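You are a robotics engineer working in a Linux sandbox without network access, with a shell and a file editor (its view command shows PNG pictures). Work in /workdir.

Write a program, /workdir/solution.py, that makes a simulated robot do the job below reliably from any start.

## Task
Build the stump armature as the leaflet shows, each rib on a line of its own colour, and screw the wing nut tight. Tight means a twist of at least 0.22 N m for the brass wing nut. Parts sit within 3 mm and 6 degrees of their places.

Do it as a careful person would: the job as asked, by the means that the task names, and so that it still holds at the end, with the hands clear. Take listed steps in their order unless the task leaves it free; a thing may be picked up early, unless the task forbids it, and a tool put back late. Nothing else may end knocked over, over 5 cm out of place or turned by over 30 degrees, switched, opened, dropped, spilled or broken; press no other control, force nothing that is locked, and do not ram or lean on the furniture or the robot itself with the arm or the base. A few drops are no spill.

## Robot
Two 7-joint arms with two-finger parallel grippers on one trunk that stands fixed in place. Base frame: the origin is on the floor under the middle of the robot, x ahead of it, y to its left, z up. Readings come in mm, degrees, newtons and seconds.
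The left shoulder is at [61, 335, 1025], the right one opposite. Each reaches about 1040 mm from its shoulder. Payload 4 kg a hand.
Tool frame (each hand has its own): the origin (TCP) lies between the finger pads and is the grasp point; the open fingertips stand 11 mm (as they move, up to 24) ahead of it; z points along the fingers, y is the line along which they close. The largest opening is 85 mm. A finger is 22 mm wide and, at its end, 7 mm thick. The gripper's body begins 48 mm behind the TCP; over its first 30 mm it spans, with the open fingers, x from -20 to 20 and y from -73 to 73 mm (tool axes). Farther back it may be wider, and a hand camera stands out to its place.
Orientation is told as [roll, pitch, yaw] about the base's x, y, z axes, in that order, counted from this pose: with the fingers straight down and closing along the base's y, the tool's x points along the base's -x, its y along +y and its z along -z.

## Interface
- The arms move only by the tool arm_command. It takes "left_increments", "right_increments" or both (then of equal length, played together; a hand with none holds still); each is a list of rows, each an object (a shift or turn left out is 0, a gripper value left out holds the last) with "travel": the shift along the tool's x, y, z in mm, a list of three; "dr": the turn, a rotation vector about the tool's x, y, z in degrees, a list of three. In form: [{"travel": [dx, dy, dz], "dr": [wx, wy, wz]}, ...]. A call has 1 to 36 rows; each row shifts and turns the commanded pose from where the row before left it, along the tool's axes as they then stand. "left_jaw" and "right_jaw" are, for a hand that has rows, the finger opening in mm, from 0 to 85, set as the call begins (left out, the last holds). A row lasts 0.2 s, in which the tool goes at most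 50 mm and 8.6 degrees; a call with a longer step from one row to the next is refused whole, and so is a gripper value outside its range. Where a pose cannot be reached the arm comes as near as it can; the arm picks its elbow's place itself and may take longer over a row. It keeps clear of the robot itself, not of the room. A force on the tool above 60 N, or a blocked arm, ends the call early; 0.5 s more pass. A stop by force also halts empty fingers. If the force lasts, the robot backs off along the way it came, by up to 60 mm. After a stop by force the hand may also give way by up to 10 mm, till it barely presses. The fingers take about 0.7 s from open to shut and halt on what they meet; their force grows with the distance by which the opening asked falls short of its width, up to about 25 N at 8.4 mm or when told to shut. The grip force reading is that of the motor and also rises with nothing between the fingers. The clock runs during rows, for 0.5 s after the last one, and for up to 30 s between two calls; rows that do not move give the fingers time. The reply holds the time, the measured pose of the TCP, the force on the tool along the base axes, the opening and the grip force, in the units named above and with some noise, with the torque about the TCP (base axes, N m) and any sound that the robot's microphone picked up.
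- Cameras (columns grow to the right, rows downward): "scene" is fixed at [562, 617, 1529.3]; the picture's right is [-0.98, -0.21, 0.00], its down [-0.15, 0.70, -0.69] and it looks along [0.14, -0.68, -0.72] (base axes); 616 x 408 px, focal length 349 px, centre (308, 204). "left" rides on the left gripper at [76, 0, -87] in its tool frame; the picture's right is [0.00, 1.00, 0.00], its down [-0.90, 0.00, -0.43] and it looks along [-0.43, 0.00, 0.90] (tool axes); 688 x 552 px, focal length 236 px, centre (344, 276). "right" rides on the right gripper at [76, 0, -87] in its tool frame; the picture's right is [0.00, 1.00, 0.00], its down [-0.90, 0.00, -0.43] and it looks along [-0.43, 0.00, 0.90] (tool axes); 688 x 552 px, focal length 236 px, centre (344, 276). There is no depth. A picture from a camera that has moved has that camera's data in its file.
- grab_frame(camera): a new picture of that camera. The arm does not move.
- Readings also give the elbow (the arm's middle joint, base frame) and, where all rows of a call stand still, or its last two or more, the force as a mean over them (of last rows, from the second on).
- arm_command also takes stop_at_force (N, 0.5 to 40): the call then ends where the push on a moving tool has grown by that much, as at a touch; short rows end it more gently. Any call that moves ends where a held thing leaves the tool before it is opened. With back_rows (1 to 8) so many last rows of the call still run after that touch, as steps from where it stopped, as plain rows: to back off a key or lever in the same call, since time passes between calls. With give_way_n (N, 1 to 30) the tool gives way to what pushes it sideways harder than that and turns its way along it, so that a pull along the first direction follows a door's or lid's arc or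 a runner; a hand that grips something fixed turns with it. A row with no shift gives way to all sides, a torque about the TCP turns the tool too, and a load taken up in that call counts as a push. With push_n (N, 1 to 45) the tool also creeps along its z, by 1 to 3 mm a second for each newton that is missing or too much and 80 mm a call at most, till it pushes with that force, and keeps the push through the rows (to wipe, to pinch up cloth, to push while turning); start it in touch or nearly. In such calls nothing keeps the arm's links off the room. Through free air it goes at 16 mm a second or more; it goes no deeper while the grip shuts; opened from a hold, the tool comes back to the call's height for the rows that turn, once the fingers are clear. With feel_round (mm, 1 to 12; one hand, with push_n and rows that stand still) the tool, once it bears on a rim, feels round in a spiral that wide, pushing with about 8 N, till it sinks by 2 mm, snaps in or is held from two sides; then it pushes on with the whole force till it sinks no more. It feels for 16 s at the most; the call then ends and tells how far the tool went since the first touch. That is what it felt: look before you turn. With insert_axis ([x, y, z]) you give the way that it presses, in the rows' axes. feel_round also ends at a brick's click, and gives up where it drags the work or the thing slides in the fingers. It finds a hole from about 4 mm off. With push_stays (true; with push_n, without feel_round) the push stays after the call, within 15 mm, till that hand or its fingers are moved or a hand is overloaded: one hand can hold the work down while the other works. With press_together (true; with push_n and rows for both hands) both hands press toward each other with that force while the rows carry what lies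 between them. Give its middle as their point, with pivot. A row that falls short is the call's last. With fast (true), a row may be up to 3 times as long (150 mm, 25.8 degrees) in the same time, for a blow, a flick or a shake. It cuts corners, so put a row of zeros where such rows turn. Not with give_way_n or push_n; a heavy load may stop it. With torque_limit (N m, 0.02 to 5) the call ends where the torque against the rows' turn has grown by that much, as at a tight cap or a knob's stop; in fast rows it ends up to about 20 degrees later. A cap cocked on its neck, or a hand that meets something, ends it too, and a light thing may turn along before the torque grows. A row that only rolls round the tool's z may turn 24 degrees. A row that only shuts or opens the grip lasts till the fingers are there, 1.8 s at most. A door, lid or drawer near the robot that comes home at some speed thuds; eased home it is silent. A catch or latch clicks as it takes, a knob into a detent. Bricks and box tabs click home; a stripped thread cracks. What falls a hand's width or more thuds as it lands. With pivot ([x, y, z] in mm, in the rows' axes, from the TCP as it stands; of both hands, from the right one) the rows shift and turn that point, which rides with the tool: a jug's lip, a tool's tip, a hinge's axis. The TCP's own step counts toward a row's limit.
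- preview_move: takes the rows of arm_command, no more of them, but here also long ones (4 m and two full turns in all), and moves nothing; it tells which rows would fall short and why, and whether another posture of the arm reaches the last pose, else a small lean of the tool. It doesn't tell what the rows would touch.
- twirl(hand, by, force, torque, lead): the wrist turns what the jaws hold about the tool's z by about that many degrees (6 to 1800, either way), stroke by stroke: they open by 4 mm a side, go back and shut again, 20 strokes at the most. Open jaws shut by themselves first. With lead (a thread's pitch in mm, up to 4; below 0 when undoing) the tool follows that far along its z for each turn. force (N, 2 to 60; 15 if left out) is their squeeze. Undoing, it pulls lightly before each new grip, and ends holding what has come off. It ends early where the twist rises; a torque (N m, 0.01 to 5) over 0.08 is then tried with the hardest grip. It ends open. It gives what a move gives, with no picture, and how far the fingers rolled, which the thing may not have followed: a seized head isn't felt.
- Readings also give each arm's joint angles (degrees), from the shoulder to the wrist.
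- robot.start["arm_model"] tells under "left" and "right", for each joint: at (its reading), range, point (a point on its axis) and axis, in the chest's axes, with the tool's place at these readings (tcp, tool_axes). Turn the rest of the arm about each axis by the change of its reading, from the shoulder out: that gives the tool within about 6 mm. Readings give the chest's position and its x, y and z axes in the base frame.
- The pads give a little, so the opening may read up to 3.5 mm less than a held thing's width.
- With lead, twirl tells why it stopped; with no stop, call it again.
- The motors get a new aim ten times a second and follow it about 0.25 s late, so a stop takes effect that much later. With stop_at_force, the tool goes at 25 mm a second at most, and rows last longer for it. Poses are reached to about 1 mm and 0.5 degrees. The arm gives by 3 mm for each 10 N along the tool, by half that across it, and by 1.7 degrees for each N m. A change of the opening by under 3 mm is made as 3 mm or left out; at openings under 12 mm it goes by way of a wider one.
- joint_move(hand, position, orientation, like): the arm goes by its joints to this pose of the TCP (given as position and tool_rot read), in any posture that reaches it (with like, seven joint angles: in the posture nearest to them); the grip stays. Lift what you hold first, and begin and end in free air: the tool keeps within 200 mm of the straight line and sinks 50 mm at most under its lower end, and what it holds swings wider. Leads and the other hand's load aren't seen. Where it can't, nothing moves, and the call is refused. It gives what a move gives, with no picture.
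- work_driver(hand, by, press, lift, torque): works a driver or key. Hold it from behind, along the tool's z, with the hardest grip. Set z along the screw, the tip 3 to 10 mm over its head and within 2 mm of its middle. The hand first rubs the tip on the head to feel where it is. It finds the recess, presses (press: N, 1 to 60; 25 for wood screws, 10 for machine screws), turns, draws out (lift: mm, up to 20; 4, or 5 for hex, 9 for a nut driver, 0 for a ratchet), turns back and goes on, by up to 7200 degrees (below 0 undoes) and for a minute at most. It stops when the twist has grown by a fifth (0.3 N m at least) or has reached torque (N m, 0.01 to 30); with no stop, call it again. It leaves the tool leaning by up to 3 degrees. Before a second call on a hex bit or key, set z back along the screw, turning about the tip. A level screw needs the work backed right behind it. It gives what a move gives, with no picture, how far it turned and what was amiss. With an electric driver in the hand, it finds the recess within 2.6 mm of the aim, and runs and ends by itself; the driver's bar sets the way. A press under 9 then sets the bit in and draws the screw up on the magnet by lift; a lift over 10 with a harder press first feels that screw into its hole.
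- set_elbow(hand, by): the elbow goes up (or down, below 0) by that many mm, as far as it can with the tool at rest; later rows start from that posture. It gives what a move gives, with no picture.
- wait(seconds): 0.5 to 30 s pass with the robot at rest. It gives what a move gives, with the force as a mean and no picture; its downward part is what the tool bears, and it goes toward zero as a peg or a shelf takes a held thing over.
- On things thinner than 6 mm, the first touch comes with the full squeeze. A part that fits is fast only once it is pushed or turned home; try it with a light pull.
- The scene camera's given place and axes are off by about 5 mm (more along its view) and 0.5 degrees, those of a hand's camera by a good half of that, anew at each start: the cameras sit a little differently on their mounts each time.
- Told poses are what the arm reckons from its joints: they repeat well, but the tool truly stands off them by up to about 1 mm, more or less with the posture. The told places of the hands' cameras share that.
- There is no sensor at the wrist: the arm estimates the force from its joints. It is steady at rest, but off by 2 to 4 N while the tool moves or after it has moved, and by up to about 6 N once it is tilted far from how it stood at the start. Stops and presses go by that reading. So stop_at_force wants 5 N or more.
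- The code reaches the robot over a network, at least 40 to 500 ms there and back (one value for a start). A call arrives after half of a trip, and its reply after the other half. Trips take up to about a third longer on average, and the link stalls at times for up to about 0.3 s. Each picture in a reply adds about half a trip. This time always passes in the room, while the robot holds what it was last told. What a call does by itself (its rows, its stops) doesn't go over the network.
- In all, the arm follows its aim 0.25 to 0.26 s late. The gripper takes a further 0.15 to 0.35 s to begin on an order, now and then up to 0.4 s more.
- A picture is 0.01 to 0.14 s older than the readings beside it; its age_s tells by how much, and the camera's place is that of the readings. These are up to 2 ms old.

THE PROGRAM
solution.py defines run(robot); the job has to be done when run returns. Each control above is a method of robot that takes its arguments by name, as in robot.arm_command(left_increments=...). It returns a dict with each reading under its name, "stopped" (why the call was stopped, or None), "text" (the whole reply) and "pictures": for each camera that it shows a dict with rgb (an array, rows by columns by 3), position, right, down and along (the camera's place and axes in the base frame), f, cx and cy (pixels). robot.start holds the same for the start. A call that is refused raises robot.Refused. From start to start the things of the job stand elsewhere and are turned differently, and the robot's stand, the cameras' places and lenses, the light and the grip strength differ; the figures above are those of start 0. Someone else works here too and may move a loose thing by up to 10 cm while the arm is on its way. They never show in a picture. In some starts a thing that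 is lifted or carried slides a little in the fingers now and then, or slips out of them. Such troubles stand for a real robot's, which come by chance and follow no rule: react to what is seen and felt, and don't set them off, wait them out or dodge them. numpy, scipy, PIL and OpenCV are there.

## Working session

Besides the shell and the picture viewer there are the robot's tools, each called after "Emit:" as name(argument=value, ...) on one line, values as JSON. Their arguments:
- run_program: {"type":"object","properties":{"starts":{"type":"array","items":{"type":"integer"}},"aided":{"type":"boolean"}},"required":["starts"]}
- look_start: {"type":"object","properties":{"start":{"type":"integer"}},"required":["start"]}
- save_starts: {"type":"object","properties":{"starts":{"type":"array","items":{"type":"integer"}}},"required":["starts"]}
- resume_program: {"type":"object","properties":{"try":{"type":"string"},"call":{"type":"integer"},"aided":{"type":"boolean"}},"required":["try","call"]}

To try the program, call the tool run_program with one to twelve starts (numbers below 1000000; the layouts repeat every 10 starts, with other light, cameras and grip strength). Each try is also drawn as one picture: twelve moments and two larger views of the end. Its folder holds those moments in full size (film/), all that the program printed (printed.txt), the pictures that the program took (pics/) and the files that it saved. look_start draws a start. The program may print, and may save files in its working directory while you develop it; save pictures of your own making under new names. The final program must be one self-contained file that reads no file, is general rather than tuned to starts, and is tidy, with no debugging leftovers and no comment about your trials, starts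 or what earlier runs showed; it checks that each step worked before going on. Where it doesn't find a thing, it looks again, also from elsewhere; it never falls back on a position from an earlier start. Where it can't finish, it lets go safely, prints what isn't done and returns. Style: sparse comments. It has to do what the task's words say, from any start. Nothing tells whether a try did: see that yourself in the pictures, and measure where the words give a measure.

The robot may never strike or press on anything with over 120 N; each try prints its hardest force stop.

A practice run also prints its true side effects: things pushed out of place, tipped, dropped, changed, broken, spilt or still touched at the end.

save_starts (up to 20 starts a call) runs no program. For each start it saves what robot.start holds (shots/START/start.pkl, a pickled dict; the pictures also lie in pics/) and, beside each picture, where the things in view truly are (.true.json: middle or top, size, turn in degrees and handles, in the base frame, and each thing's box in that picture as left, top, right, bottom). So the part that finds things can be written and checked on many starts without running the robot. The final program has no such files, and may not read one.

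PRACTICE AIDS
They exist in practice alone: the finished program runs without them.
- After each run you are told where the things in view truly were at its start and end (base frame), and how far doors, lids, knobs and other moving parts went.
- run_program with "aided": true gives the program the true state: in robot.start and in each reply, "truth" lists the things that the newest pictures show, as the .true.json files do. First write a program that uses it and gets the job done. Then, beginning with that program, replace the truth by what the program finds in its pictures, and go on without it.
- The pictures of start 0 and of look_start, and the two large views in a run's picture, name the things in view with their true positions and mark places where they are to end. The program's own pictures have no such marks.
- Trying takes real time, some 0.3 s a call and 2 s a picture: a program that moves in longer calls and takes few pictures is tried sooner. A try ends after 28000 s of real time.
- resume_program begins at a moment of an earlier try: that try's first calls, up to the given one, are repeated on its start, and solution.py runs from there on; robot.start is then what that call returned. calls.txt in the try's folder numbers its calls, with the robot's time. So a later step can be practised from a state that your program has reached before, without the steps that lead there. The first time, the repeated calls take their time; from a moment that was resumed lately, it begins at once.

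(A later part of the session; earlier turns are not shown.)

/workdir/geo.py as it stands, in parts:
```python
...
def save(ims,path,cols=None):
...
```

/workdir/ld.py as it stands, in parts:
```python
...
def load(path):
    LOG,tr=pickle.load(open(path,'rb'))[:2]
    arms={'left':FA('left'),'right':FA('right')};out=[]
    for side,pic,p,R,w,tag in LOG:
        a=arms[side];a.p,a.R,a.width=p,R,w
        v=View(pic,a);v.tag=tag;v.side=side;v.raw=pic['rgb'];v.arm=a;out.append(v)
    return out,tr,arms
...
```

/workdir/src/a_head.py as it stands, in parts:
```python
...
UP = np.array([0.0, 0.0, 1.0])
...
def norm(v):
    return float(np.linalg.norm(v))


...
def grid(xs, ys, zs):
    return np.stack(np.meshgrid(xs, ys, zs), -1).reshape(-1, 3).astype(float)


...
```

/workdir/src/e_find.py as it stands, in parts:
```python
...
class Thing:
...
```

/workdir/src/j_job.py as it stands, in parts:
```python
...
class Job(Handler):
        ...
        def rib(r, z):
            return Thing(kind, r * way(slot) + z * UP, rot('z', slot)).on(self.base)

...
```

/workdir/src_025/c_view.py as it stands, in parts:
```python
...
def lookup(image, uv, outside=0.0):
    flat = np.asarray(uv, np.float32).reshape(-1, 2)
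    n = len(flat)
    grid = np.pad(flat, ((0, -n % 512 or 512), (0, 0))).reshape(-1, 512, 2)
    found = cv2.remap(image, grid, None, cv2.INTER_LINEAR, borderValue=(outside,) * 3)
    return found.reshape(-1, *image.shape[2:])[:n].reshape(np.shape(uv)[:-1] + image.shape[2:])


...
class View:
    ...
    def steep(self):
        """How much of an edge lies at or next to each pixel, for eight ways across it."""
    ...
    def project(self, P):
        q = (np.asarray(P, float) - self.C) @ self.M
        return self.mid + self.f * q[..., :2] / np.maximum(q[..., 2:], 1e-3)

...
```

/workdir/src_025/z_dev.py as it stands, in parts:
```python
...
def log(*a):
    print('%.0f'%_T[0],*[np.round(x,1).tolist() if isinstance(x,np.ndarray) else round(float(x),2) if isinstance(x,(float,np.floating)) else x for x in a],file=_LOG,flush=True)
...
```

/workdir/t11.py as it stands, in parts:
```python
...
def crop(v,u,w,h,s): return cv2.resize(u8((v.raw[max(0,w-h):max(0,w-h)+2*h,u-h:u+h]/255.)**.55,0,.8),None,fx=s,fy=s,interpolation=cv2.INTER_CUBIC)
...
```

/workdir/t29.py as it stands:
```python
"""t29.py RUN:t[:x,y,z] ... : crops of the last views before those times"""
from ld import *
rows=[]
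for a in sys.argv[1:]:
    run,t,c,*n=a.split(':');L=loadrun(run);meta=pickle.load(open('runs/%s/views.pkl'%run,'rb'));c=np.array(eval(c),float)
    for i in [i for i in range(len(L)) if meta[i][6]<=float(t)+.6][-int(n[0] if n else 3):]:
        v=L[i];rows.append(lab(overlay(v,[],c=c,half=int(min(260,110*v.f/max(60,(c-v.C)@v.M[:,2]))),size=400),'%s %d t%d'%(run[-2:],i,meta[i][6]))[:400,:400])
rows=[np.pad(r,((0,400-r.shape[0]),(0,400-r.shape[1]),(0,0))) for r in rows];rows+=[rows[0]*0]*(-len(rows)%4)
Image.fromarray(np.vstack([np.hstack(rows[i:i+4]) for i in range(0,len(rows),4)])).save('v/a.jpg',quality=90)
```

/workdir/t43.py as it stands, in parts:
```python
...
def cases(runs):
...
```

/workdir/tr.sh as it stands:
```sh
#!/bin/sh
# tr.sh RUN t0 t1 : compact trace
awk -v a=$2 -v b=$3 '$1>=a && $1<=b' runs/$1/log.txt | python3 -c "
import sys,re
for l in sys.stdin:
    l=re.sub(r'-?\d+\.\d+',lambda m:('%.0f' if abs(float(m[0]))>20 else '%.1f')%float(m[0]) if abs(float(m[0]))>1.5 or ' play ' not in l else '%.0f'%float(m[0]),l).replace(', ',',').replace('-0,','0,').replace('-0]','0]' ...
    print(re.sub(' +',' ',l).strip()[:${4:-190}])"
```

```bash
cd /workdir; for r in $(ls runs | grep -E '^0(1[7-9]|2)'); do [ -f runs/$r/log.txt ] && echo "$r $(grep ' deck ' runs/$r/log.txt | awk '{n++; if($3>2.5) s=s" "int($3)} END{print n":"s}') | $(grep -E '^[0-9]+ held' runs/$r/log.txt | sed 's/.*\[\([-0-9., ]*\)\] \[[-0-9., ]*\] [0-9.]* \[.*/\1/' | awk -F, '{if($3<-3) s=s" "int($3)} END{print s}') | slips $(( $(grep -c 'slipped out' runs/$r/log.txt) - $(grep 'DROP' runs/$r/log.txt | grep -vc fake) ))"; done | cut -c1-110
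```

```text
017_start20 : |  | slips 0
017_start21 : |  | slips 0
017_start22 : |  | slips 0
017_start23 : |  | slips 0
017_start24 : |  | slips 0
017_start25 : |  | slips 0
017_start26 : |  | slips 0
017_start27 : |  | slips 0
018_start20 : |  | slips -6
018_start27 : |  | slips -5
019_start30 6: |  | slips 0
019_start33 6: |  | slips 0
020_start41 5: 5 4 |  -3 | slips 0
020_start44 6: 6 4 |  -3 -3 | slips 1
020_start45 6: |  -4 -4 -7 -3 -4 -5 | slips 0
020_start46 2: |  -6 -4 | slips 0
021_start41 1: |  | slips 0
022_start50 6: |  -3 | slips 0
022_start51 6: |  | slips 0
022_start52 7: |  -3 | slips 0
022_start53 6: |  -5 | slips 0
022_start54 : |  -8 | slips 0
022_start55 6: |  -3 | slips 0
022_start56 6: 6 |  | slips 0
022_start57 7: 5 8 |  -6 | slips 1
022_start58 6: |  | slips 0
022_start59 6: 4 8 4 |  -3 | slips 1
023_start60 6: 4 4 |  -3 | slips 0
023_start62 : |  | slips 0
023_start63 : |  -3 | slips 1
023_start64 1: |  | slips 0
023_start65 6: |  -5 | slips 1
023_start67 6: 2 |  -3 | slips 0
023_start68 : |  | slips 0
023_start69 1: |  -3 -6 | slips 2
024_start62 1: |  | slips 0
025_start70 15: 21 21 21 21 34 33 28 27 8 |  -5 | slips 0
025_start71 6: |  -4 | slips 0
025_start72 24: 20 21 20 20 21 21 21 21 22 22 21 20 20 19 20 23 23 22 |  -4 -5 -3 -3 | slips 0
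025_start73 7: |  -3 -4 | slips 1
025_start74 6: |  -3 -3 | slips 0
025_start76 6: 6 |  -3 | slips 0
025_start78 6: 6 |  -4 -5 -3 | slips 2
025_start79 11: 3 6 29 29 27 27 10 |  | slips 1
026_start70 5: 7 |  | slips 2
026_start72 13: 7 43 37 50 |  -5 | slips 0
026_start74 8: |  -3 -3 | slips 0
026_start75 5: 25 |  | slips 0
026_start77 2: |  | slips 0
026_start79 6: 20 |  | slips 0
```

```bash
cd /workdir; diff <(sed -n '1,/^def run/p' runs/022_start57/solution.py) <(sed -n '1,/^def run/p' runs/025_start70/solution.py) | grep -E '^[<>]' | cut -c1-150 | head -120
```

```text
>         self.misses = []
<         if self.held and self.width < 1:
>         if self.held and (self.width < 1 or 'left the tool' in (self.stopped or '')):
<     def jump(self, p, R):
>     def jump(self, p, R, halvings=2):
>         """Go by the joints to the best posture for a pose; where that is refused, by way of the pose halfway."""
<         for _, like in sorted(self.postures(p, R), key=lambda c: c[0] + abs(c[1] - self.joints).sum() / 500)[:4]:
>         postures = sorted(self.postures(p, R), key=lambda c: c[0] + abs(c[1] - self.joints).sum() / 500)
>         for _, like in postures[:4]:
<             except self.robot.Refused:
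<                 log('REFUSED', p, self.joints, like)  #DEV
>             except self.robot.Refused as why:  #DEV
> #FIN            except self.robot.Refused:
>                 log('REFUSED', p, self.joints, like, str(why)[:200])  #DEV
<         self.go((p, R))
>         if not (postures and halvings):
>             return self.go((p, R))
>         poses = self.between(self.aim, self.aim_R, p, R, 40, 8)
>         halfway, Q = poses[len(poses) // 2]
>         self.jump(*self.eased(at(halfway, max(halfway[2], 1000)), Q), halvings - 1)
>         self.jump(p, R, halvings - 1)
<         """Move through stops, each a position or a (position, axes) pair; False if something stopped the arm."""
>         """Move through stops, each a position or a (position, axes) pair; False if a touch asked for ended it."""
< def colour(views, tint, P, blur=0.0):
<     """The share of each set of points that falls on a tint, over all the views."""
<     hit = seen = 0
> def colour(views, kind, P, R, blur=0.0):
>     """The share of each set of painted points that falls on its tint; a rib counts by the face that it shows."""
>     hit = seen = total = 0
<         uv, shade = view.project(P), view.tints[tint] * view.free
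<         hit += lookup(cv2.GaussianBlur(shade, (0, 0), blur) if blur else shade, uv).mean(-1)
<         seen += lookup(view.free, uv).mean(-1)
<     return hit / np.maximum(seen, 0.6 * len(views))
>         weight, uv, shade = 1.0, view.project(P), view.tints[kind.tint] * view.free
>         if kind in RIBS:
>             eye = view.C - P.mean(-2)
>             facing = np.sum(eye * R[..., 1], -1) / np.linalg.norm(eye, axis=-1)
>             weight = 0.03 + np.minimum(abs(facing), 0.4)
>             uv = view.project(P + 4.5 * (np.sign(facing)[..., None] * R[..., 1])[..., None, :])
>         hit += weight * lookup(cv2.GaussianBlur(shade, (0, 0), blur) if blur else shade, uv).mean(-1)
>         seen += weight * lookup(view.free, uv).mean(-1)
>         total += weight
>     return hit / np.maximum(seen, 0.6 * np.maximum(total, 0.8))
<     rests = [*kind.rests, *[rot('y', -90), rot('y', 98)] * (kind in RIBS)]
<     turns += [rot('z', a) @ rest for rest in rests for a in range(0, 360, 12)]
>     turns += [rot('z', a) @ rest for rest in kind.rests for a in range(0, 360, 10)]
< def pin_down(views, rough):
<     """The pose of a thing that may lie any way near a rough one, and how sure it is."""
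<     kind, random = rough.kind, np.random.default_rng(0)
> def pin_down(views, rough, obstacles):
>     """How sure the best pose near a rough one is, and that pose; it may neither float nor pierce anything."""
>     kind, random, tree = rough.kind, np.random.default_rng(0), cKDTree(obstacles)
<         new = colour(views, kind.tint, P, 1.5) * (P[..., 2].min(1) > TABLE - 2)
>         new = colour(views, kind, P, Q, 1.5) * (P[..., 2].min(1) > TABLE - 2)
<         sunk = max(0, TABLE - 2 - thing.cloud[:, 2].min())
<         return met + 0.5 * colour(views, kind.tint, thing.paint) - 0.05 * sunk, c, R
>         height, gaps = thing.cloud[:, 2].min() - TABLE, tree.query(thing.cloud)[0]
>         amiss = 0.05 * max(0, -2 - height) + 0.02 * max(0, min(height, gaps.min()) - 7) + np.mean(gaps < 3)
>         return met + 0.5 * colour(views, kind, thing.paint, R) - amiss, c, R
< RIB_HOLDS += [((x, 0, z), way(90), 9) for x, z in ((30, 108), (16, 92), (34, 85), (16, 48), (34, 45))]
> RIB_HOLDS += [((x, 0, z), way(90), 9) for x, z in ((30, 108), (16, 92), (34, 85), (16, 48), (34, 45), (16, 12))]
<                                  rests=[ON_EDGE, ON_EDGE.T], holds=RIB_HOLDS)
<                             for tint, shape in (('red', RED), ('blue', BLUE))]
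>                                  rests=[ON_EDGE, ON_EDGE.T, *(rot('y', a) for a in edges)], holds=RIB_HOLDS)
>                             for tint, shape, edges in (('red', RED, (-90, 105)), ('blue', BLUE, (-90, 79, 117)))]
> SHELF = grid(range(490, 900, 20), [485], range(750, 855, 20))
> WALL = grid(range(300, 1000, 35), [-780], range(750, 1250, 35))
> LEAFLET = [890, 0, TABLE] + grid([0], range(-420, 60, 20), range(0, 400, 20)) @ rot('y', 17).T
> PAINTED = grid((20, 40), (-6, 6), (28, 124))
>         p = np.clip(p, [500, -620, 0], [850, 420, 1000])
<     def sight(self, arm, view):
<         """Measure anew where the base stands; False if the view doesn't show it."""
<         view, body = view.past([arm.held.on(arm).cloud] if arm.held else []), Group(self.built)
>     def sight(self, arm, view, *added):
>         """Measure anew where the base stands, behind any part just added; False if the view doesn't show it."""
>         view = view.past([arm.held.on(arm).cloud] if arm.held else [])
>         body = Group([*self.built, *added], range(len(self.built)))
<     def overlooks(self, arm):
>     def overlooks(self, arm, *added):
<             if self.sight(arm, view):
>             if self.sight(arm, view, *added):
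<         for view in self.overlooks(arm):
>         for view in self.overlooks(arm, part):
<         blanks = [t.paint for t in known] + [self.base.p + P @ self.base.R.T for P in STRIPES if kind in RIBS]
>         blanks = [t.p + (PAINTED if kind in RIBS else kind.paint) @ t.R.T for t in known]
>         blanks += [self.base.p + P @ self.base.R.T for P in STRIPES if kind in RIBS]
>         obstacles, enough = self.obstacles(self.base.p, reach=1e4), 0.95 if kind in RIBS else 1.15
>         far = 1000 if kind is CROWN else 890
<             x0, *rest = around(place, 170)
<             guesses = guesses + (glimpse(views, kind, (max(x0, 495), *rest)) if search else [])
<             finds = [pin_down(views, guess) for guess in guesses]
>             x0, x1, *sides = around(place, 170)
>             guesses = guesses + (glimpse(views, kind, (max(x0, 495), min(x1, far), *sides)) if search else [])
>             finds = [pin_down(views, guess, obstacles) for guess in guesses]
<             return max((f for f in finds if all(norm(f[1].middle - t.middle) > 12 for t in known)),
>             return max(((sure, t) for sure, t in finds
>                         if t.middle[0] < far and all(norm(t.middle - other.middle) > 12 for other in known)),
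<             sure, thing = best(place, [lost] if lost and n == 0 else [], True)
>             first, rough = sure, thing = best(place, [lost] if lost and n == 0 else [], True)
<                 sure, thing = best(thing.middle, [thing], False)
>                 sure, thing = best(rough.middle, [rough], False)
>                 if thing and norm(thing.middle - rough.middle) < 4:
>                     sure = max(sure, first)
<             if sure > 1.15:
>             if sure > enough:
<         if sure < 0.9:
>         if sure < enough - 0.12:
<         cloud = np.concatenate([t.cloud for t in things] + [self.base.p + BOARD]
>         cloud = np.concatenate([t.cloud for t in things] + [self.base.p + BOARD, SHELF]
<         gap = min(clearance(p, R, opening, obstacles), body - 2)
<         return arm.strain(p, R) + max(0, 12 - gap) ** 2 / 16 + 100 * (min(gap, tips) < 1)
>         gap = min(clearance(p, R, opening, np.concatenate([obstacles, WALL, LEAFLET])), body - 2)
>         missed = sum(norm(p - q) < 15 and norm(unspin(R @ Q.T)) < 25 for q, Q in arm.misses)
>         return arm.strain(p, R) + max(0, 12 - gap) ** 2 / 16 + 100 * (min(gap, tips) < 1) + 60 * missed
>             if not seen and kind in RIBS and not thing.stray:
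>                 self.slots, self.loose = [], [t for t in self.loose if t.stray or t.kind not in RIBS]
>                 raise Again('the rack is not where it was')
>             arm.misses.append((p, R))
<         slack = [1, 1, 20, 0, 0, 0] if kind in RIBS else [1.5, 1, 20, 2, 10, 2]
<             p, R, met = fit(body, [view], pads.p - drop * UP, pads.R, slack, (6, 4, 3, 2, 2), pads.R)
```

```bash
cd /workdir; ./tr.sh 026_start79 585 614 150; sed -n '1,3p' runs/026_start79/calls.txt; awk '$2>=594 && $2<=606' runs/026_start79/calls.txt | cut -c1-200; grep -i 'grip\|finger' start0/*.txt 2>/dev/null | head
```

```text
585 r play [594,-118,985] err 0 0 F [1,0,1.7] T -0 w 70 [21,23,0,94,0,38,0]
585 sight [648,-96,764] [0.7,1.0,0.1] -0.0 0.8
585 placed red rib [-0.4,-0.7,0.0] [-0.0,0.3,0.4] 0.8
585 square 0.1 -0.2
585 STEP 9
585 fetch red rib [724,-342,746] 1.0 22
589 r play [758,-341,975] err [0,0,1] 0 F [1,1,0] T -0 w 50 [1,49,6,44,-5,74,4]
592 r play [758,-341,916] err 0 0 F [0,0,1] T -0 w 50 [1,51,5,52,-5,65,5] {'stop_at_force': 12}
592 spot red rib [724,-342,746] 0.9 0.7 0.9
595 r play [762,-341,887] err 0 0 F [0,1,2] T -0 w 23 [1,53,5,54,-5,62,5]
597 r play [762,-341,857] err [0,1,0] 0 F [0,1.6,2.3] T -0 w 23 [1,54,5,56,-5,58,5] {'stop_at_force': 8}
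598 r play [762,-341,857] err 0 0 F [1,1,1.8] T -0 w 8.9 [1,54,5,56,-5,58,5]
604 r play [731,-39,921] err [-1,0,0] 0 F [1.6,3.0,1] T -0 w 8.9 [22,57,0,39,-2,72,13]
604 sight [648,-97,764] [-0.5,-0.5,-0.1] -0.0 1.0
606 r play [729,-41,917] err [0,0,1] 0 F [1,2.7,1] T 0 w 8.9 [22,57,0,40,-2,71,13]
610 r play [728,-41,863] err [0,0,32] 0 F [0,1.9,2.7] T -0 w 8.9 [22,57,0,43,-2,68,13] {'stop_at_force': 6} STOP 14 F changed by as much as
611 r play [725,-43,895] err 0 0 F [0,1.8,1] T -0 w 8.9 [22,57,-1,44,-3,68,14]
613 r play [696,-63,895] err [15.2,11.1,1] 0 F [0,2.2,1] T -0 w 8.9 [21,54,-1,49,-2,65,14] {'stop_at_force': 7} STOP 3 F changed by as much as
613 deck 20 in [40,0.7,21]
614 r play [713,-51,897] err [0,0,-1] 0 F [-1,2.6,1] T -0 w 8.9 [21,54,-1,49,-2,65,14]
1 1.3 s arm_command
2 9.2 s joint_move
3 17.2 s joint_move
220 594.6 s arm_command
221 596.8 s arm_command
222 598.3 s arm_command
223 603.9 s arm_command
224 604.3 s grab_frame
225 605.8 s arm_command
```

```bash
cd /workdir; grep -h ' sight ' runs/02[0-5]*/log.txt | python3 -c "
import sys,re,numpy as np
for l in sys.stdin:
    m=re.findall(r'\[([^\]]*)\]',l);d=np.array(eval(m[1]))
    if np.linalg.norm(d)>8 and float(l.split()[-1])>.55: print(l.strip()[:90])"; for r in 70 77; do echo == $r; grep -E 'STEP|AGAIN|DROP|HUNTED|stand up|unhook|drag|^[0-9]+ down' runs/026_start$r/log.txt | sed -n '/STEP 10/,$p' | sed 's/\.[0-9]*\([],)]\)/\1/g' | cut -c1-150 | head -42; done
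```

```text
716 sight [669.5, -115.1, 764.0] [-13.2, -9.1, 0.2] -9.78 0.94
== 70
722 STEP 10
763 DROP fake rack shift [23, -55, 0]
763 STEP 11
772 AGAIN the rack is not where it was
794 DROP blue rib 13 [723, -180, 810]
796 AGAIN the blue rib slipped out
840 HUNTED blue rib [810, -269, 760] 89.94 truth [(810, -268, 760)]
893 STEP 12
938 STEP 13
938 drag blue rib [810, -269, 760] [-52, -30, 0] [815, -269, 788] [0, 0, -1] 0.02
966 HUNTED blue rib [770, -287, 757] 89.95 truth [(771, -286, 757)]
966 drag blue rib [770, -287, 757] [-52, -30, 0] [775, -289, 785] [0, 0, -1] 0.02
1022 HUNTED blue rib [732, -308, 756] 89.9 truth [(732, -307, 756)]
1022 drag blue rib [732, -308, 756] [-52, -30, 0] [743, -309, 785] [0, 0, -1] 0.0
1079 HUNTED blue rib [691, -322, 755] 89.75 truth [(691, -322, 756)]
1079 drag blue rib [691, -322, 755] [52, -30, 0] [702, -324, 784] [0, 0, -1] 0.0
1134 HUNTED blue rib [735, -332, 745] 89.56 truth [(736, -331, 744)]
1166 stand up blue rib [735, -332, 745] 89.56 cost 6.75 [768, -341, 760] [-0, -0, -1] [-0, 0, 0] to [552, -511, 740] -52.09 0.0
1192 unhook [0, 0, 0] 0.0 0.0
1205 AGAIN the blue rib slipped out
1252 HUNTED blue rib [559, -472, 744] 90.03 truth [(560, -472, 744)]
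1258 stand up blue rib [559, -472, 744] 90.03 cost 8.23 [526, -469, 761] [0, 0, -1] [0, -0, 0] to [562, -526, 740] -68.97 0.0
1274 unhook [0, 0, 0] 0.0 0.0
1286 AGAIN the arm met something on its way
1288 AGAIN the arm met something on its way
1290 AGAIN the arm met something on its way
1292 AGAIN the arm met something on its way
1294 AGAIN the arm met something on its way
1296 AGAIN the arm met something on its way
1299 AGAIN the arm met something on its way
1301 AGAIN the arm met something on its way
1303 AGAIN the arm met something on its way
== 77
664 STEP 10
664 drag red rib [808, -284, 744] [30, 52, 0] [814, -289, 771] [0, 0, -1] 6.92
691 HUNTED red rib [841, -235, 743] 90.22 truth [(841, -233, 744)]
691 drag red rib [841, -235, 743] [0, 60, 0] [841, -244, 768] [0, 0, -0] 0.14
743 HUNTED red rib [848, -178, 744] 89.87 truth [(849, -176, 744)]
743 drag red rib [848, -178, 744] [-15, -58, 0] [848, -188, 769] [0, 0, -0] 0.07
795 HUNTED red rib [846, -230, 743] 89.85 truth [(847, -228, 744)]
795 drag red rib [846, -230, 743] [-15, -58, 0] [851, -237, 771] [0, 0, -1] 2.44
848 HUNTED red rib [838, -286, 744] 90.06 truth [(839, -284, 744)]
848 drag red rib [838, -286, 744] [-15, 58, 0] [843, -293, 771] [0, 0, -1] 0.25
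904 HUNTED red rib [827, -230, 743] 90.06 truth [(828, -229, 744)]
904 drag red rib [827, -230, 743] [15, -58, 0] [832, -238, 771] [0, 0, -1] 0.03
955 HUNTED red rib [847, -287, 743] 89.96 truth [(848, -285, 744)]
955 drag red rib [847, -287, 743] [-15, 58, 0] [852, -294, 771] [0, 0, -1] 1.48
1012 HUNTED red rib [837, -230, 743] 89.94 truth [(838, -228, 744)]
1012 drag red rib [837, -230, 743] [-0, -60, 0] [841, -237, 771] [0, 0, -1] 0.62
1065 HUNTED red rib [842, -286, 743] 89.8 truth [(843, -285, 744)]
1065 drag red rib [842, -286, 743] [-15, 58, 0] [846, -294, 771] [0, 0, -1] 0.56
1120 HUNTED red rib [832, -227, 743] 89.85 truth [(833, -225, 744)]
1120 drag red rib [832, -227, 743] [-0, -60, 0] [836, -234, 771] [0, 0, -1] 0.19
```

```bash
cd /workdir; ./tr.sh 026_start70 1258 1291 200; python3 t29.py 026_start70:1252:559,-472,744:1 026_start70:1079:691,-322,755:1 026_start77:848:838,-286,744:1 026_start75:571:632,-298,757:1 026_start74:$(grep -m1 'HUNTED wing' runs/026_start74/log.txt | awk '{gsub(/[][ ]/,"",$5);print $1":"$5 $6 $7}' | tr -d ']'):1;  grep -E 'AGAIN|HUNTED|stand up|fetch' runs/026_start74/log.txt | grep -A30 -m1 'fetch wing' | sed 's/\.[0-9]*\([],)]\)/\1/g' | cut -c1-120 | head -22;  grep -E 'AGAIN|HUNTED|stand up|fetch' runs/026_start79/log.txt | grep -A22 -m1 'stub slipped' | sed 's/\.[0-9]*\([],)]\)/\1/g' | cut -c1-140
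```

```text
1258 r play [520,-370,1000] err 0 0 F [0,-1,0] T -0 w 85 [-16,11,-12,107,1,42,4]
1258 stand up blue rib [560,-472,745] 90 cost 8.2 [526,-470,762] [0.0,0.0,-1.0] [0.9,-0.5,0.0] to [562,-526,740] -69 0.0
1261 r play [526,-470,975] err [0,-1,0] 0 F [1,1,1] T -0 w 58 [-19,28,-2,84,1,69,-12]
1269 r play [526,-470,806] err 0 0 F [2,0,0] T -0 w 58 [-19,40,-2,96,2,43,-13] {'stop_at_force': 12}
1269 close [-0.4,-0.0,-0.1] 0.9
1270 r play [526,-470,791] err [1,0,0] 0 F [2,0,0] T -0 w 58 [-19,42,-2,97,2,41,-13]
1272 r play [526,-470,761] err 0 0 F [1,0,0] T -0 w 58 [-18,45,-2,98,2,37,-13] {'stop_at_force': 8}
1274 r play [526,-470,761] err 0 0 F [1,0,0] T -0 w 48 [-19,45,-2,98,2,37,-13]
1274 unhook [0.0,0.0,0.0] 0.0 0.0
1278 r play [554,-553,986] err 0 0 F [1,-1,-2.3] T -0 w 48 [-24,34,0,70,-1,76,-11]
1284 r jump [554,-553,986] err [-0.1,-0.1,0.2] [-0.0,-0.1,-0.2] F [0.5,0.1,-2.7] T -0.6 w 48 [-59,50,0,117,-100,88,-12]
1286 r play [554,-553,861] err [2.2,2.7,46] [0,-1,0] F 0 T -1 w 48 [-58,63,0,114,-100,90,-2] STOP 4 the arm was blocked (forearm on something ou
1286 AGAIN the arm met something on its way
1288 r play [526,-470,912] err [1,0,25] [-1,-1,0] F [-2,-1,-2.0] T -1 w 48 [-57,59,-1,123,-95,91,4] STOP 7 the arm was blocked (forearm on something ou
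1288 AGAIN the arm met something on its way
1290 r play [526,-470,912] err [1,-1,25] [-1,-1,0] F [1,0,0] T -1 w 48 [-57,59,-1,123,-95,91,5] STOP 5 the arm was blocked (forearm on something ou
1290 AGAIN the arm met something on its way
786 fetch wing nut [546, -356, 740] 38.63 19.63
808 AGAIN the wing nut slipped out
839 HUNTED wing nut [693, -275, 751] 0.0 truth []
839 fetch wing nut [693, -275, 740] -57.28 -37.31
857 AGAIN the wing nut was not gripped
880 HUNTED wing nut [694, -275, 751] 0.0 truth []
880 fetch wing nut [694, -275, 740] -56.55 22.69
897 AGAIN the wing nut was not gripped
921 HUNTED wing nut [693, -275, 751] 0.0 truth []
921 fetch wing nut [693, -275, 740] -56.45 82.7
926 stand up wing nut [693, -275, 751] 0.0 cost 2.0 [693, -275, 764] [0, 0, -1] [-0, -0, 0] to [575, -500, 740] 11.83 0.
950 AGAIN the wing nut was not gripped
978 HUNTED wing nut [694, -275, 751] 0.0 truth []
978 fetch wing nut [694, -275, 740] -56.97 82.66
985 stand up wing nut [694, -275, 751] 0.0 cost 62.0 [694, -275, 764] [0, 0, -1] [-0, -0, 0] to [575, -500, 740] 11.83 0
1011 AGAIN the wing nut was not gripped
1044 HUNTED wing nut [693, -275, 751] 0.0 truth []
1044 fetch wing nut [693, -275, 740] -56.73 82.79
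1065 AGAIN the wing nut had to be moved into the open
1084 HUNTED wing nut [635, -276, 751] 0.0 truth []
1084 fetch wing nut [635, -276, 740] -55.25 -36.71
1344 fetch stub [573, -282, 740] -45.0 15.56
1279 AGAIN the stub slipped out
1307 HUNTED stub [513, -135, 749] 89.37 truth [(512, -138, 749)]
1337 stand up stub [513, -135, 749] 89.37 cost 11.52 [517, -151, 767] [-0, 0, -0] [0, -0, -0] to [575, -540, 740] 127.91 0.0
1361 AGAIN the stub was not gripped
1377 HUNTED stub [513, -135, 748] 88.62 truth [(512, -138, 749)]
1414 stand up stub [513, -134, 748] 91.38 cost 11.66 [515, -143, 765] [-0, 0, -0] [-0, 0, 0] to [575, -540, 740] -7.09 0.0
1438 AGAIN the stub was not gripped
1457 HUNTED stub [513, -135, 748] 89.59 truth [(512, -138, 749)]
1493 stand up stub [513, -135, 748] 90.41 cost 71.69 [515, -143, 765] [-0, 0, -0] [-0, 0, 0] to [575, -540, 740] -7.09 0.0
1517 AGAIN the stub was not gripped
1535 HUNTED stub [513, -135, 749] 88.81 truth [(512, -138, 749)]
1574 stand up stub [513, -134, 749] 91.19 cost 77.92 [516, -147, 766] [-0, 0, -1] [0, -0, -0] to [575, -540, 740] 7.91 0.0
1598 AGAIN the stub was not gripped
1614 HUNTED stub [513, -135, 748] 86.77 truth [(512, -138, 749)]
1650 stand up stub [513, -135, 748] 86.77 cost 131.9 [513, -135, 772] [0, -0, -0] [0, -0, 0] to [583, -519, 749] -22.09 90.0
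1713 stand up stub [575, -539, 749] 90.0 cost 4.05 [569, -554, 767] [0, 0, -0] [-0, -0, -0] to [575, -360, 740] 161.78 0.0
1761 fetch stub [575, -360, 740] -63.22 -30.29
1822 fetch stub [641, -314, 740] -30.0 15.32
1872 fetch stub [634, -425, 740] -75.0 23.29
```

View /workdir/v/a.jpg

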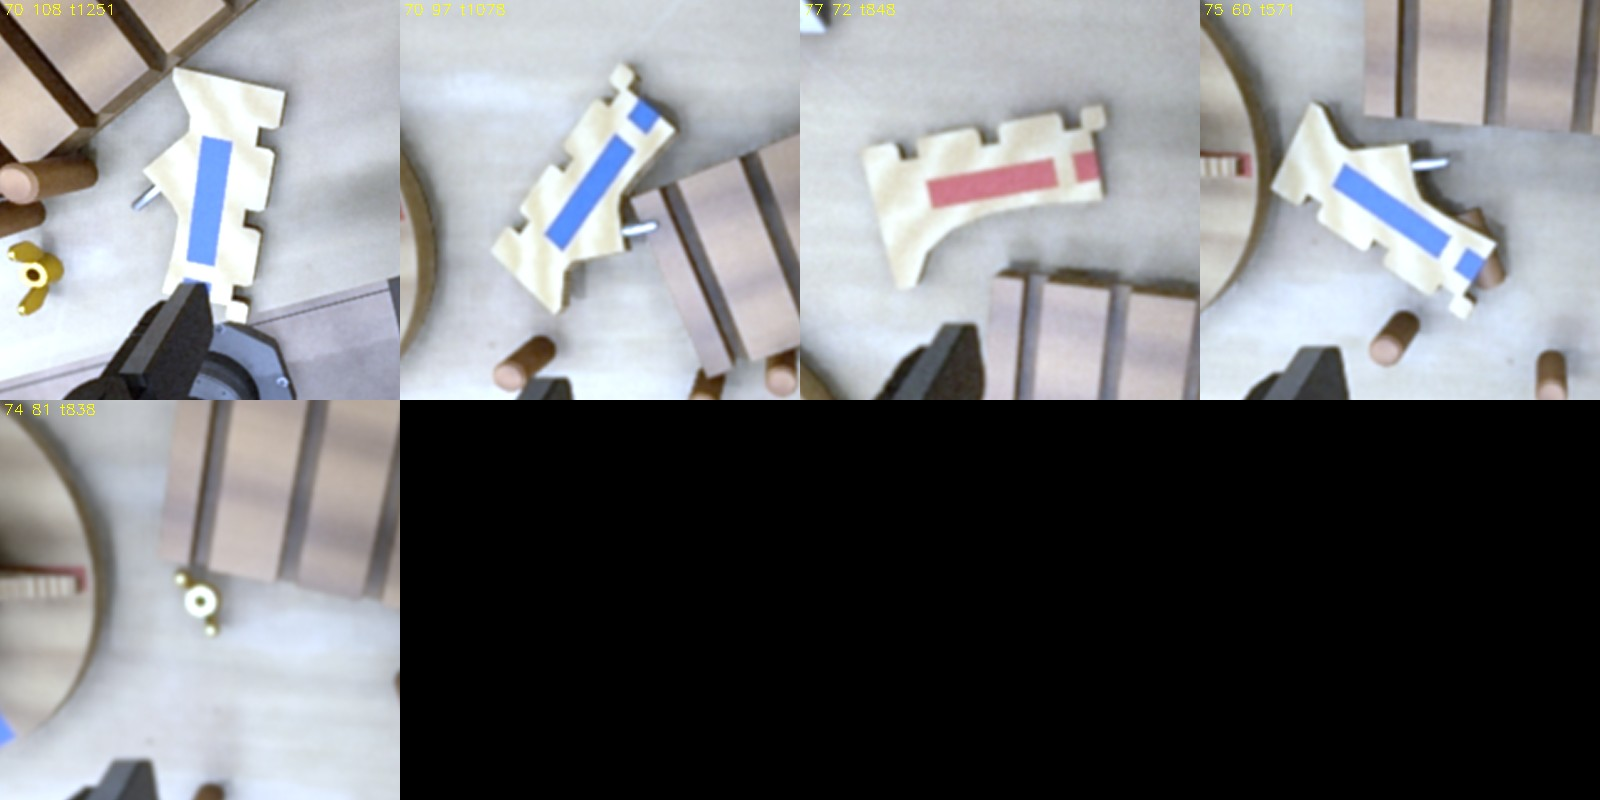

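```bash
cd /workdir; ./tr.sh 026_start79 1337 1362 170;  ./tr.sh 026_start79 1425 1438 170; python3 - <<'E'
from PIL import Image
import json
a=Image.open('runs/026_start70/pics/000_scene.png').convert('RGB');b=Image.open('runs/026_start79/pics/000_scene.png').convert('RGB')
W=Image.new('RGB',(1440,720))
W.paste(a.crop((300,0,616,316)).resize((720,720),Image.LANCZOS).point(lambda v:255*(v/255)**.6),(0,0));W.paste(b.crop((300,0,616,316)).resize((720,720),Image.LANCZOS).point(lambda v:255*(v/255)**.6),(720,0));W.save('v/a.jpg',quality=90)
print(json.load(open('runs/026_start70/pics/000_scene.json')))
E
```

```text
1337 r play [520,-370,1000] err [1,0,0] 0 F [1,2.2,2.2] T -0 w 85 [-7,11,-1,107,-3,43,8]
1337 stand up stub [514,-135,749] 89 cost 11.5 [517,-151,767] [-0.1,0.5,-0.9] [0.2,-0.8,-0.5] to [575,-540,740] 128 0.0
1340 r play [520,-370,1050] err [-1,0,0] 0 F [1,1,2.9] T -0 w 85 [-7,8,0,101,-3,52,8]
1345 r jump [517,-151,1050] err [0.6,0.2,-0.7] [0.1,0.1,0.2] F [-1.0,0.7,1.4] T -0.2 w 85 [4,27,1,79,-30,82,-74]
1347 r play [517,-151,975] err [0,0,-1] 0 F [-1,2.8,1] T -0 w 31 [3,30,1,87,-32,71,-68]
1355 r play [517,-151,812] err 0 0 F [0,2.5,3.0] T 0 w 31 [2,45,-2,97,-38,51,-54] {'stop_at_force': 12}
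1355 close [0.1,-0.3,-0.1] 0.9
1357 r play [518,-152,797] err [1,1.9,8.2] [0,-1.7,0] F [-3.1,3.8,16.5] T 0 w 32 [1,45,-3,98,-38,48,-51]
1358 r play [518,-152,767] err [2.4,2.0,38] [0,-1,0] F [1,3.1,2.1] T -0 w 31 [1,45,-4,99,-39,47,-50] {'stop_at_force': 8} STOP 1 F changed by as much as
1359 r play [520,-150,804] err 0 0 F [1,3.6,2.7] T -0 w 31 [1,45,-3,98,-39,47,-50]
1361 r play [520,-150,854] err [-1,0,0] 0 F [0,3.3,1] T -0 w 31 [2,39,-2,97,-37,53,-55]
1361 AGAIN the stub was not gripped
1425 r play [516,-143,975] err [0,1,0] 0 F [1,1.8,3.1] T -0 w 32 [-3,35,0,89,-45,76,125]
1432 r play [516,-143,811] err [0,1,0] 0 F [0,2.9,1.6] T 0 w 32 [-4,51,-2,95,-50,60,142] {'stop_at_force': 12}
1432 close [-1.1,-1.1,-0.0] 0.9
1434 r play [514,-144,796] err [2.0,1,12.7] [0,-2.7,0] F [-3.8,0,24] T -0 w 33 [-5,50,-3,97,-51,58,144]
1436 r play [514,-144,766] err [2.6,1,42] [0,-3.9,0] F [-1,1,3.1] T -0 w 32 [-6,50,-4,98,-51,56,146] {'stop_at_force': 8} STOP 1 F changed by as much as
1437 r play [517,-144,808] err 0 0 F [-1,1,3.8] T -0 w 32 [-6,50,-4,97,-51,56,146]
1438 r play [517,-144,858] err 0 0 F [-2.5,2.8,0] T -0 w 32 [-5,45,-3,97,-48,61,140]
1438 AGAIN the stub was not gripped
{'position': [602.8, 709.3, 1593.3], 'right': [-0.9928, -0.1196, 0.0], 'down': [-0.0843, 0.7001, -0.7091], 'along': [0.0848, -0.704, -0.7052], 'f': 390.1, 'cx': 308.0, 'cy': 204.0, 'age_s': 0.072}
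```

View /workdir/v/a.jpg

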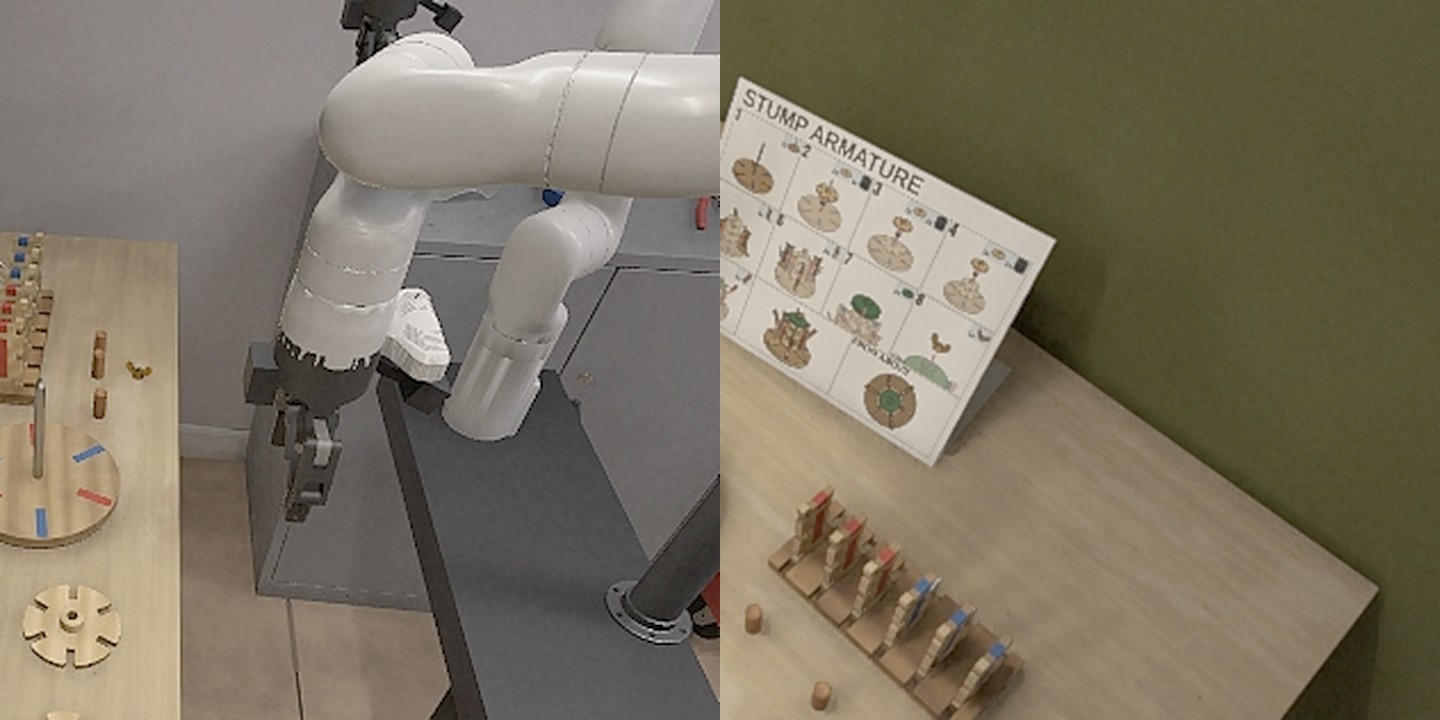

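```bash
cd /workdir; cat > t44.py <<'E'
from t43 import *
def swing(view,rib):
    toe=rib.kind.shape.points[rib.kind.shape.points[:,2]<9,0].max()
    best=[]
    for y in np.arange(-2.4,2.5,.8):
        P=grid(toe+np.arange(-4,40),(y-4.5,y+4.5),[5])
        sides=lookup(view.steep[0],view.project(rib.p+P@rib.R.T)).reshape(2,-1)
        best.append(np.cumsum(sides.mean(0)-.4))
    b=np.max(best,0)
    return int(b.argmax())-4,b.max()
z=[]
for run,i,L,was,d,t in cases([r for r in sorted(os.listdir('runs')) if r[:3] in ('023','025','026')]):
    v=L[i];deck=[float(l.split()[2]) for l in open(f'runs/{run}/log.txt') if ' deck ' in l and v.t<float(l.split()[0])<v.t+16][:1]
    if not deck: continue
    s=swing(v,Thing(was.kind,was.p-(deck[0] if d[2]<-4 else 21)*UP*.5,was.R))
    if d[2]<-4: print(run,i,was.kind.name[:3],np.round(d[::2]),deck,'out %d %.1f'%s)
    else: z.append((was.kind.name[0],s[0]))
print('red',sorted(s for k,s in z if k=='r'));print('blue',sorted(s for k,s in z if k=='b'))
E
python3 t44.py
```

```text
025_start70 34 red [  6. -14.] [21.57] out -4 -0.2
025_start70 47 red [  5. -29.] [33.06] out -4 -0.2
025_start70 51 red [ 3. -7.] [8.7] out 5 -0.2
025_start72 44 red [  4. -15.] [20.91] out -4 -0.3
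025_start72 80 blu [  8. -13.] [20.29] out -3 0.1
025_start72 97 blu [  6. -18.] [23.8] out -4 0.1
025_start79 48 red [-1. -5.] [6.07] out -3 0.1
025_start79 69 blu [  5. -21.] [29.58] out -4 -0.3
025_start79 78 blu [-2. -7.] [10.72] out 0 0.6
026_start72 45 red [ 3. -6.] [7.71] out 3 0.9
026_start72 66 red [  4. -12.] [37.66] out -4 -0.4
026_start75 42 red [  5. -16.] [25.26] out -4 -0.4
026_start79 49 red [  2. -12.] [20.08] out -4 -0.4
red [-4, -4, -4, -4, -4, -4, -4, -4, -4, -4, -4, -4, -4, -4, -4, -4, -4, -4, -4, -4, -4, -4, -4, -4, -4, -3, -3, -2, -2, -2, -2, -2, -2, -1, -1, 0, 0, 1]
blue [-4, -4, -4, -4, -4, -4, -4, -4, -4, -3, -3, -3, -3, -2, -2, -2, -2, -2, -1, 0, 1, 1, 2, 3, 6]
```

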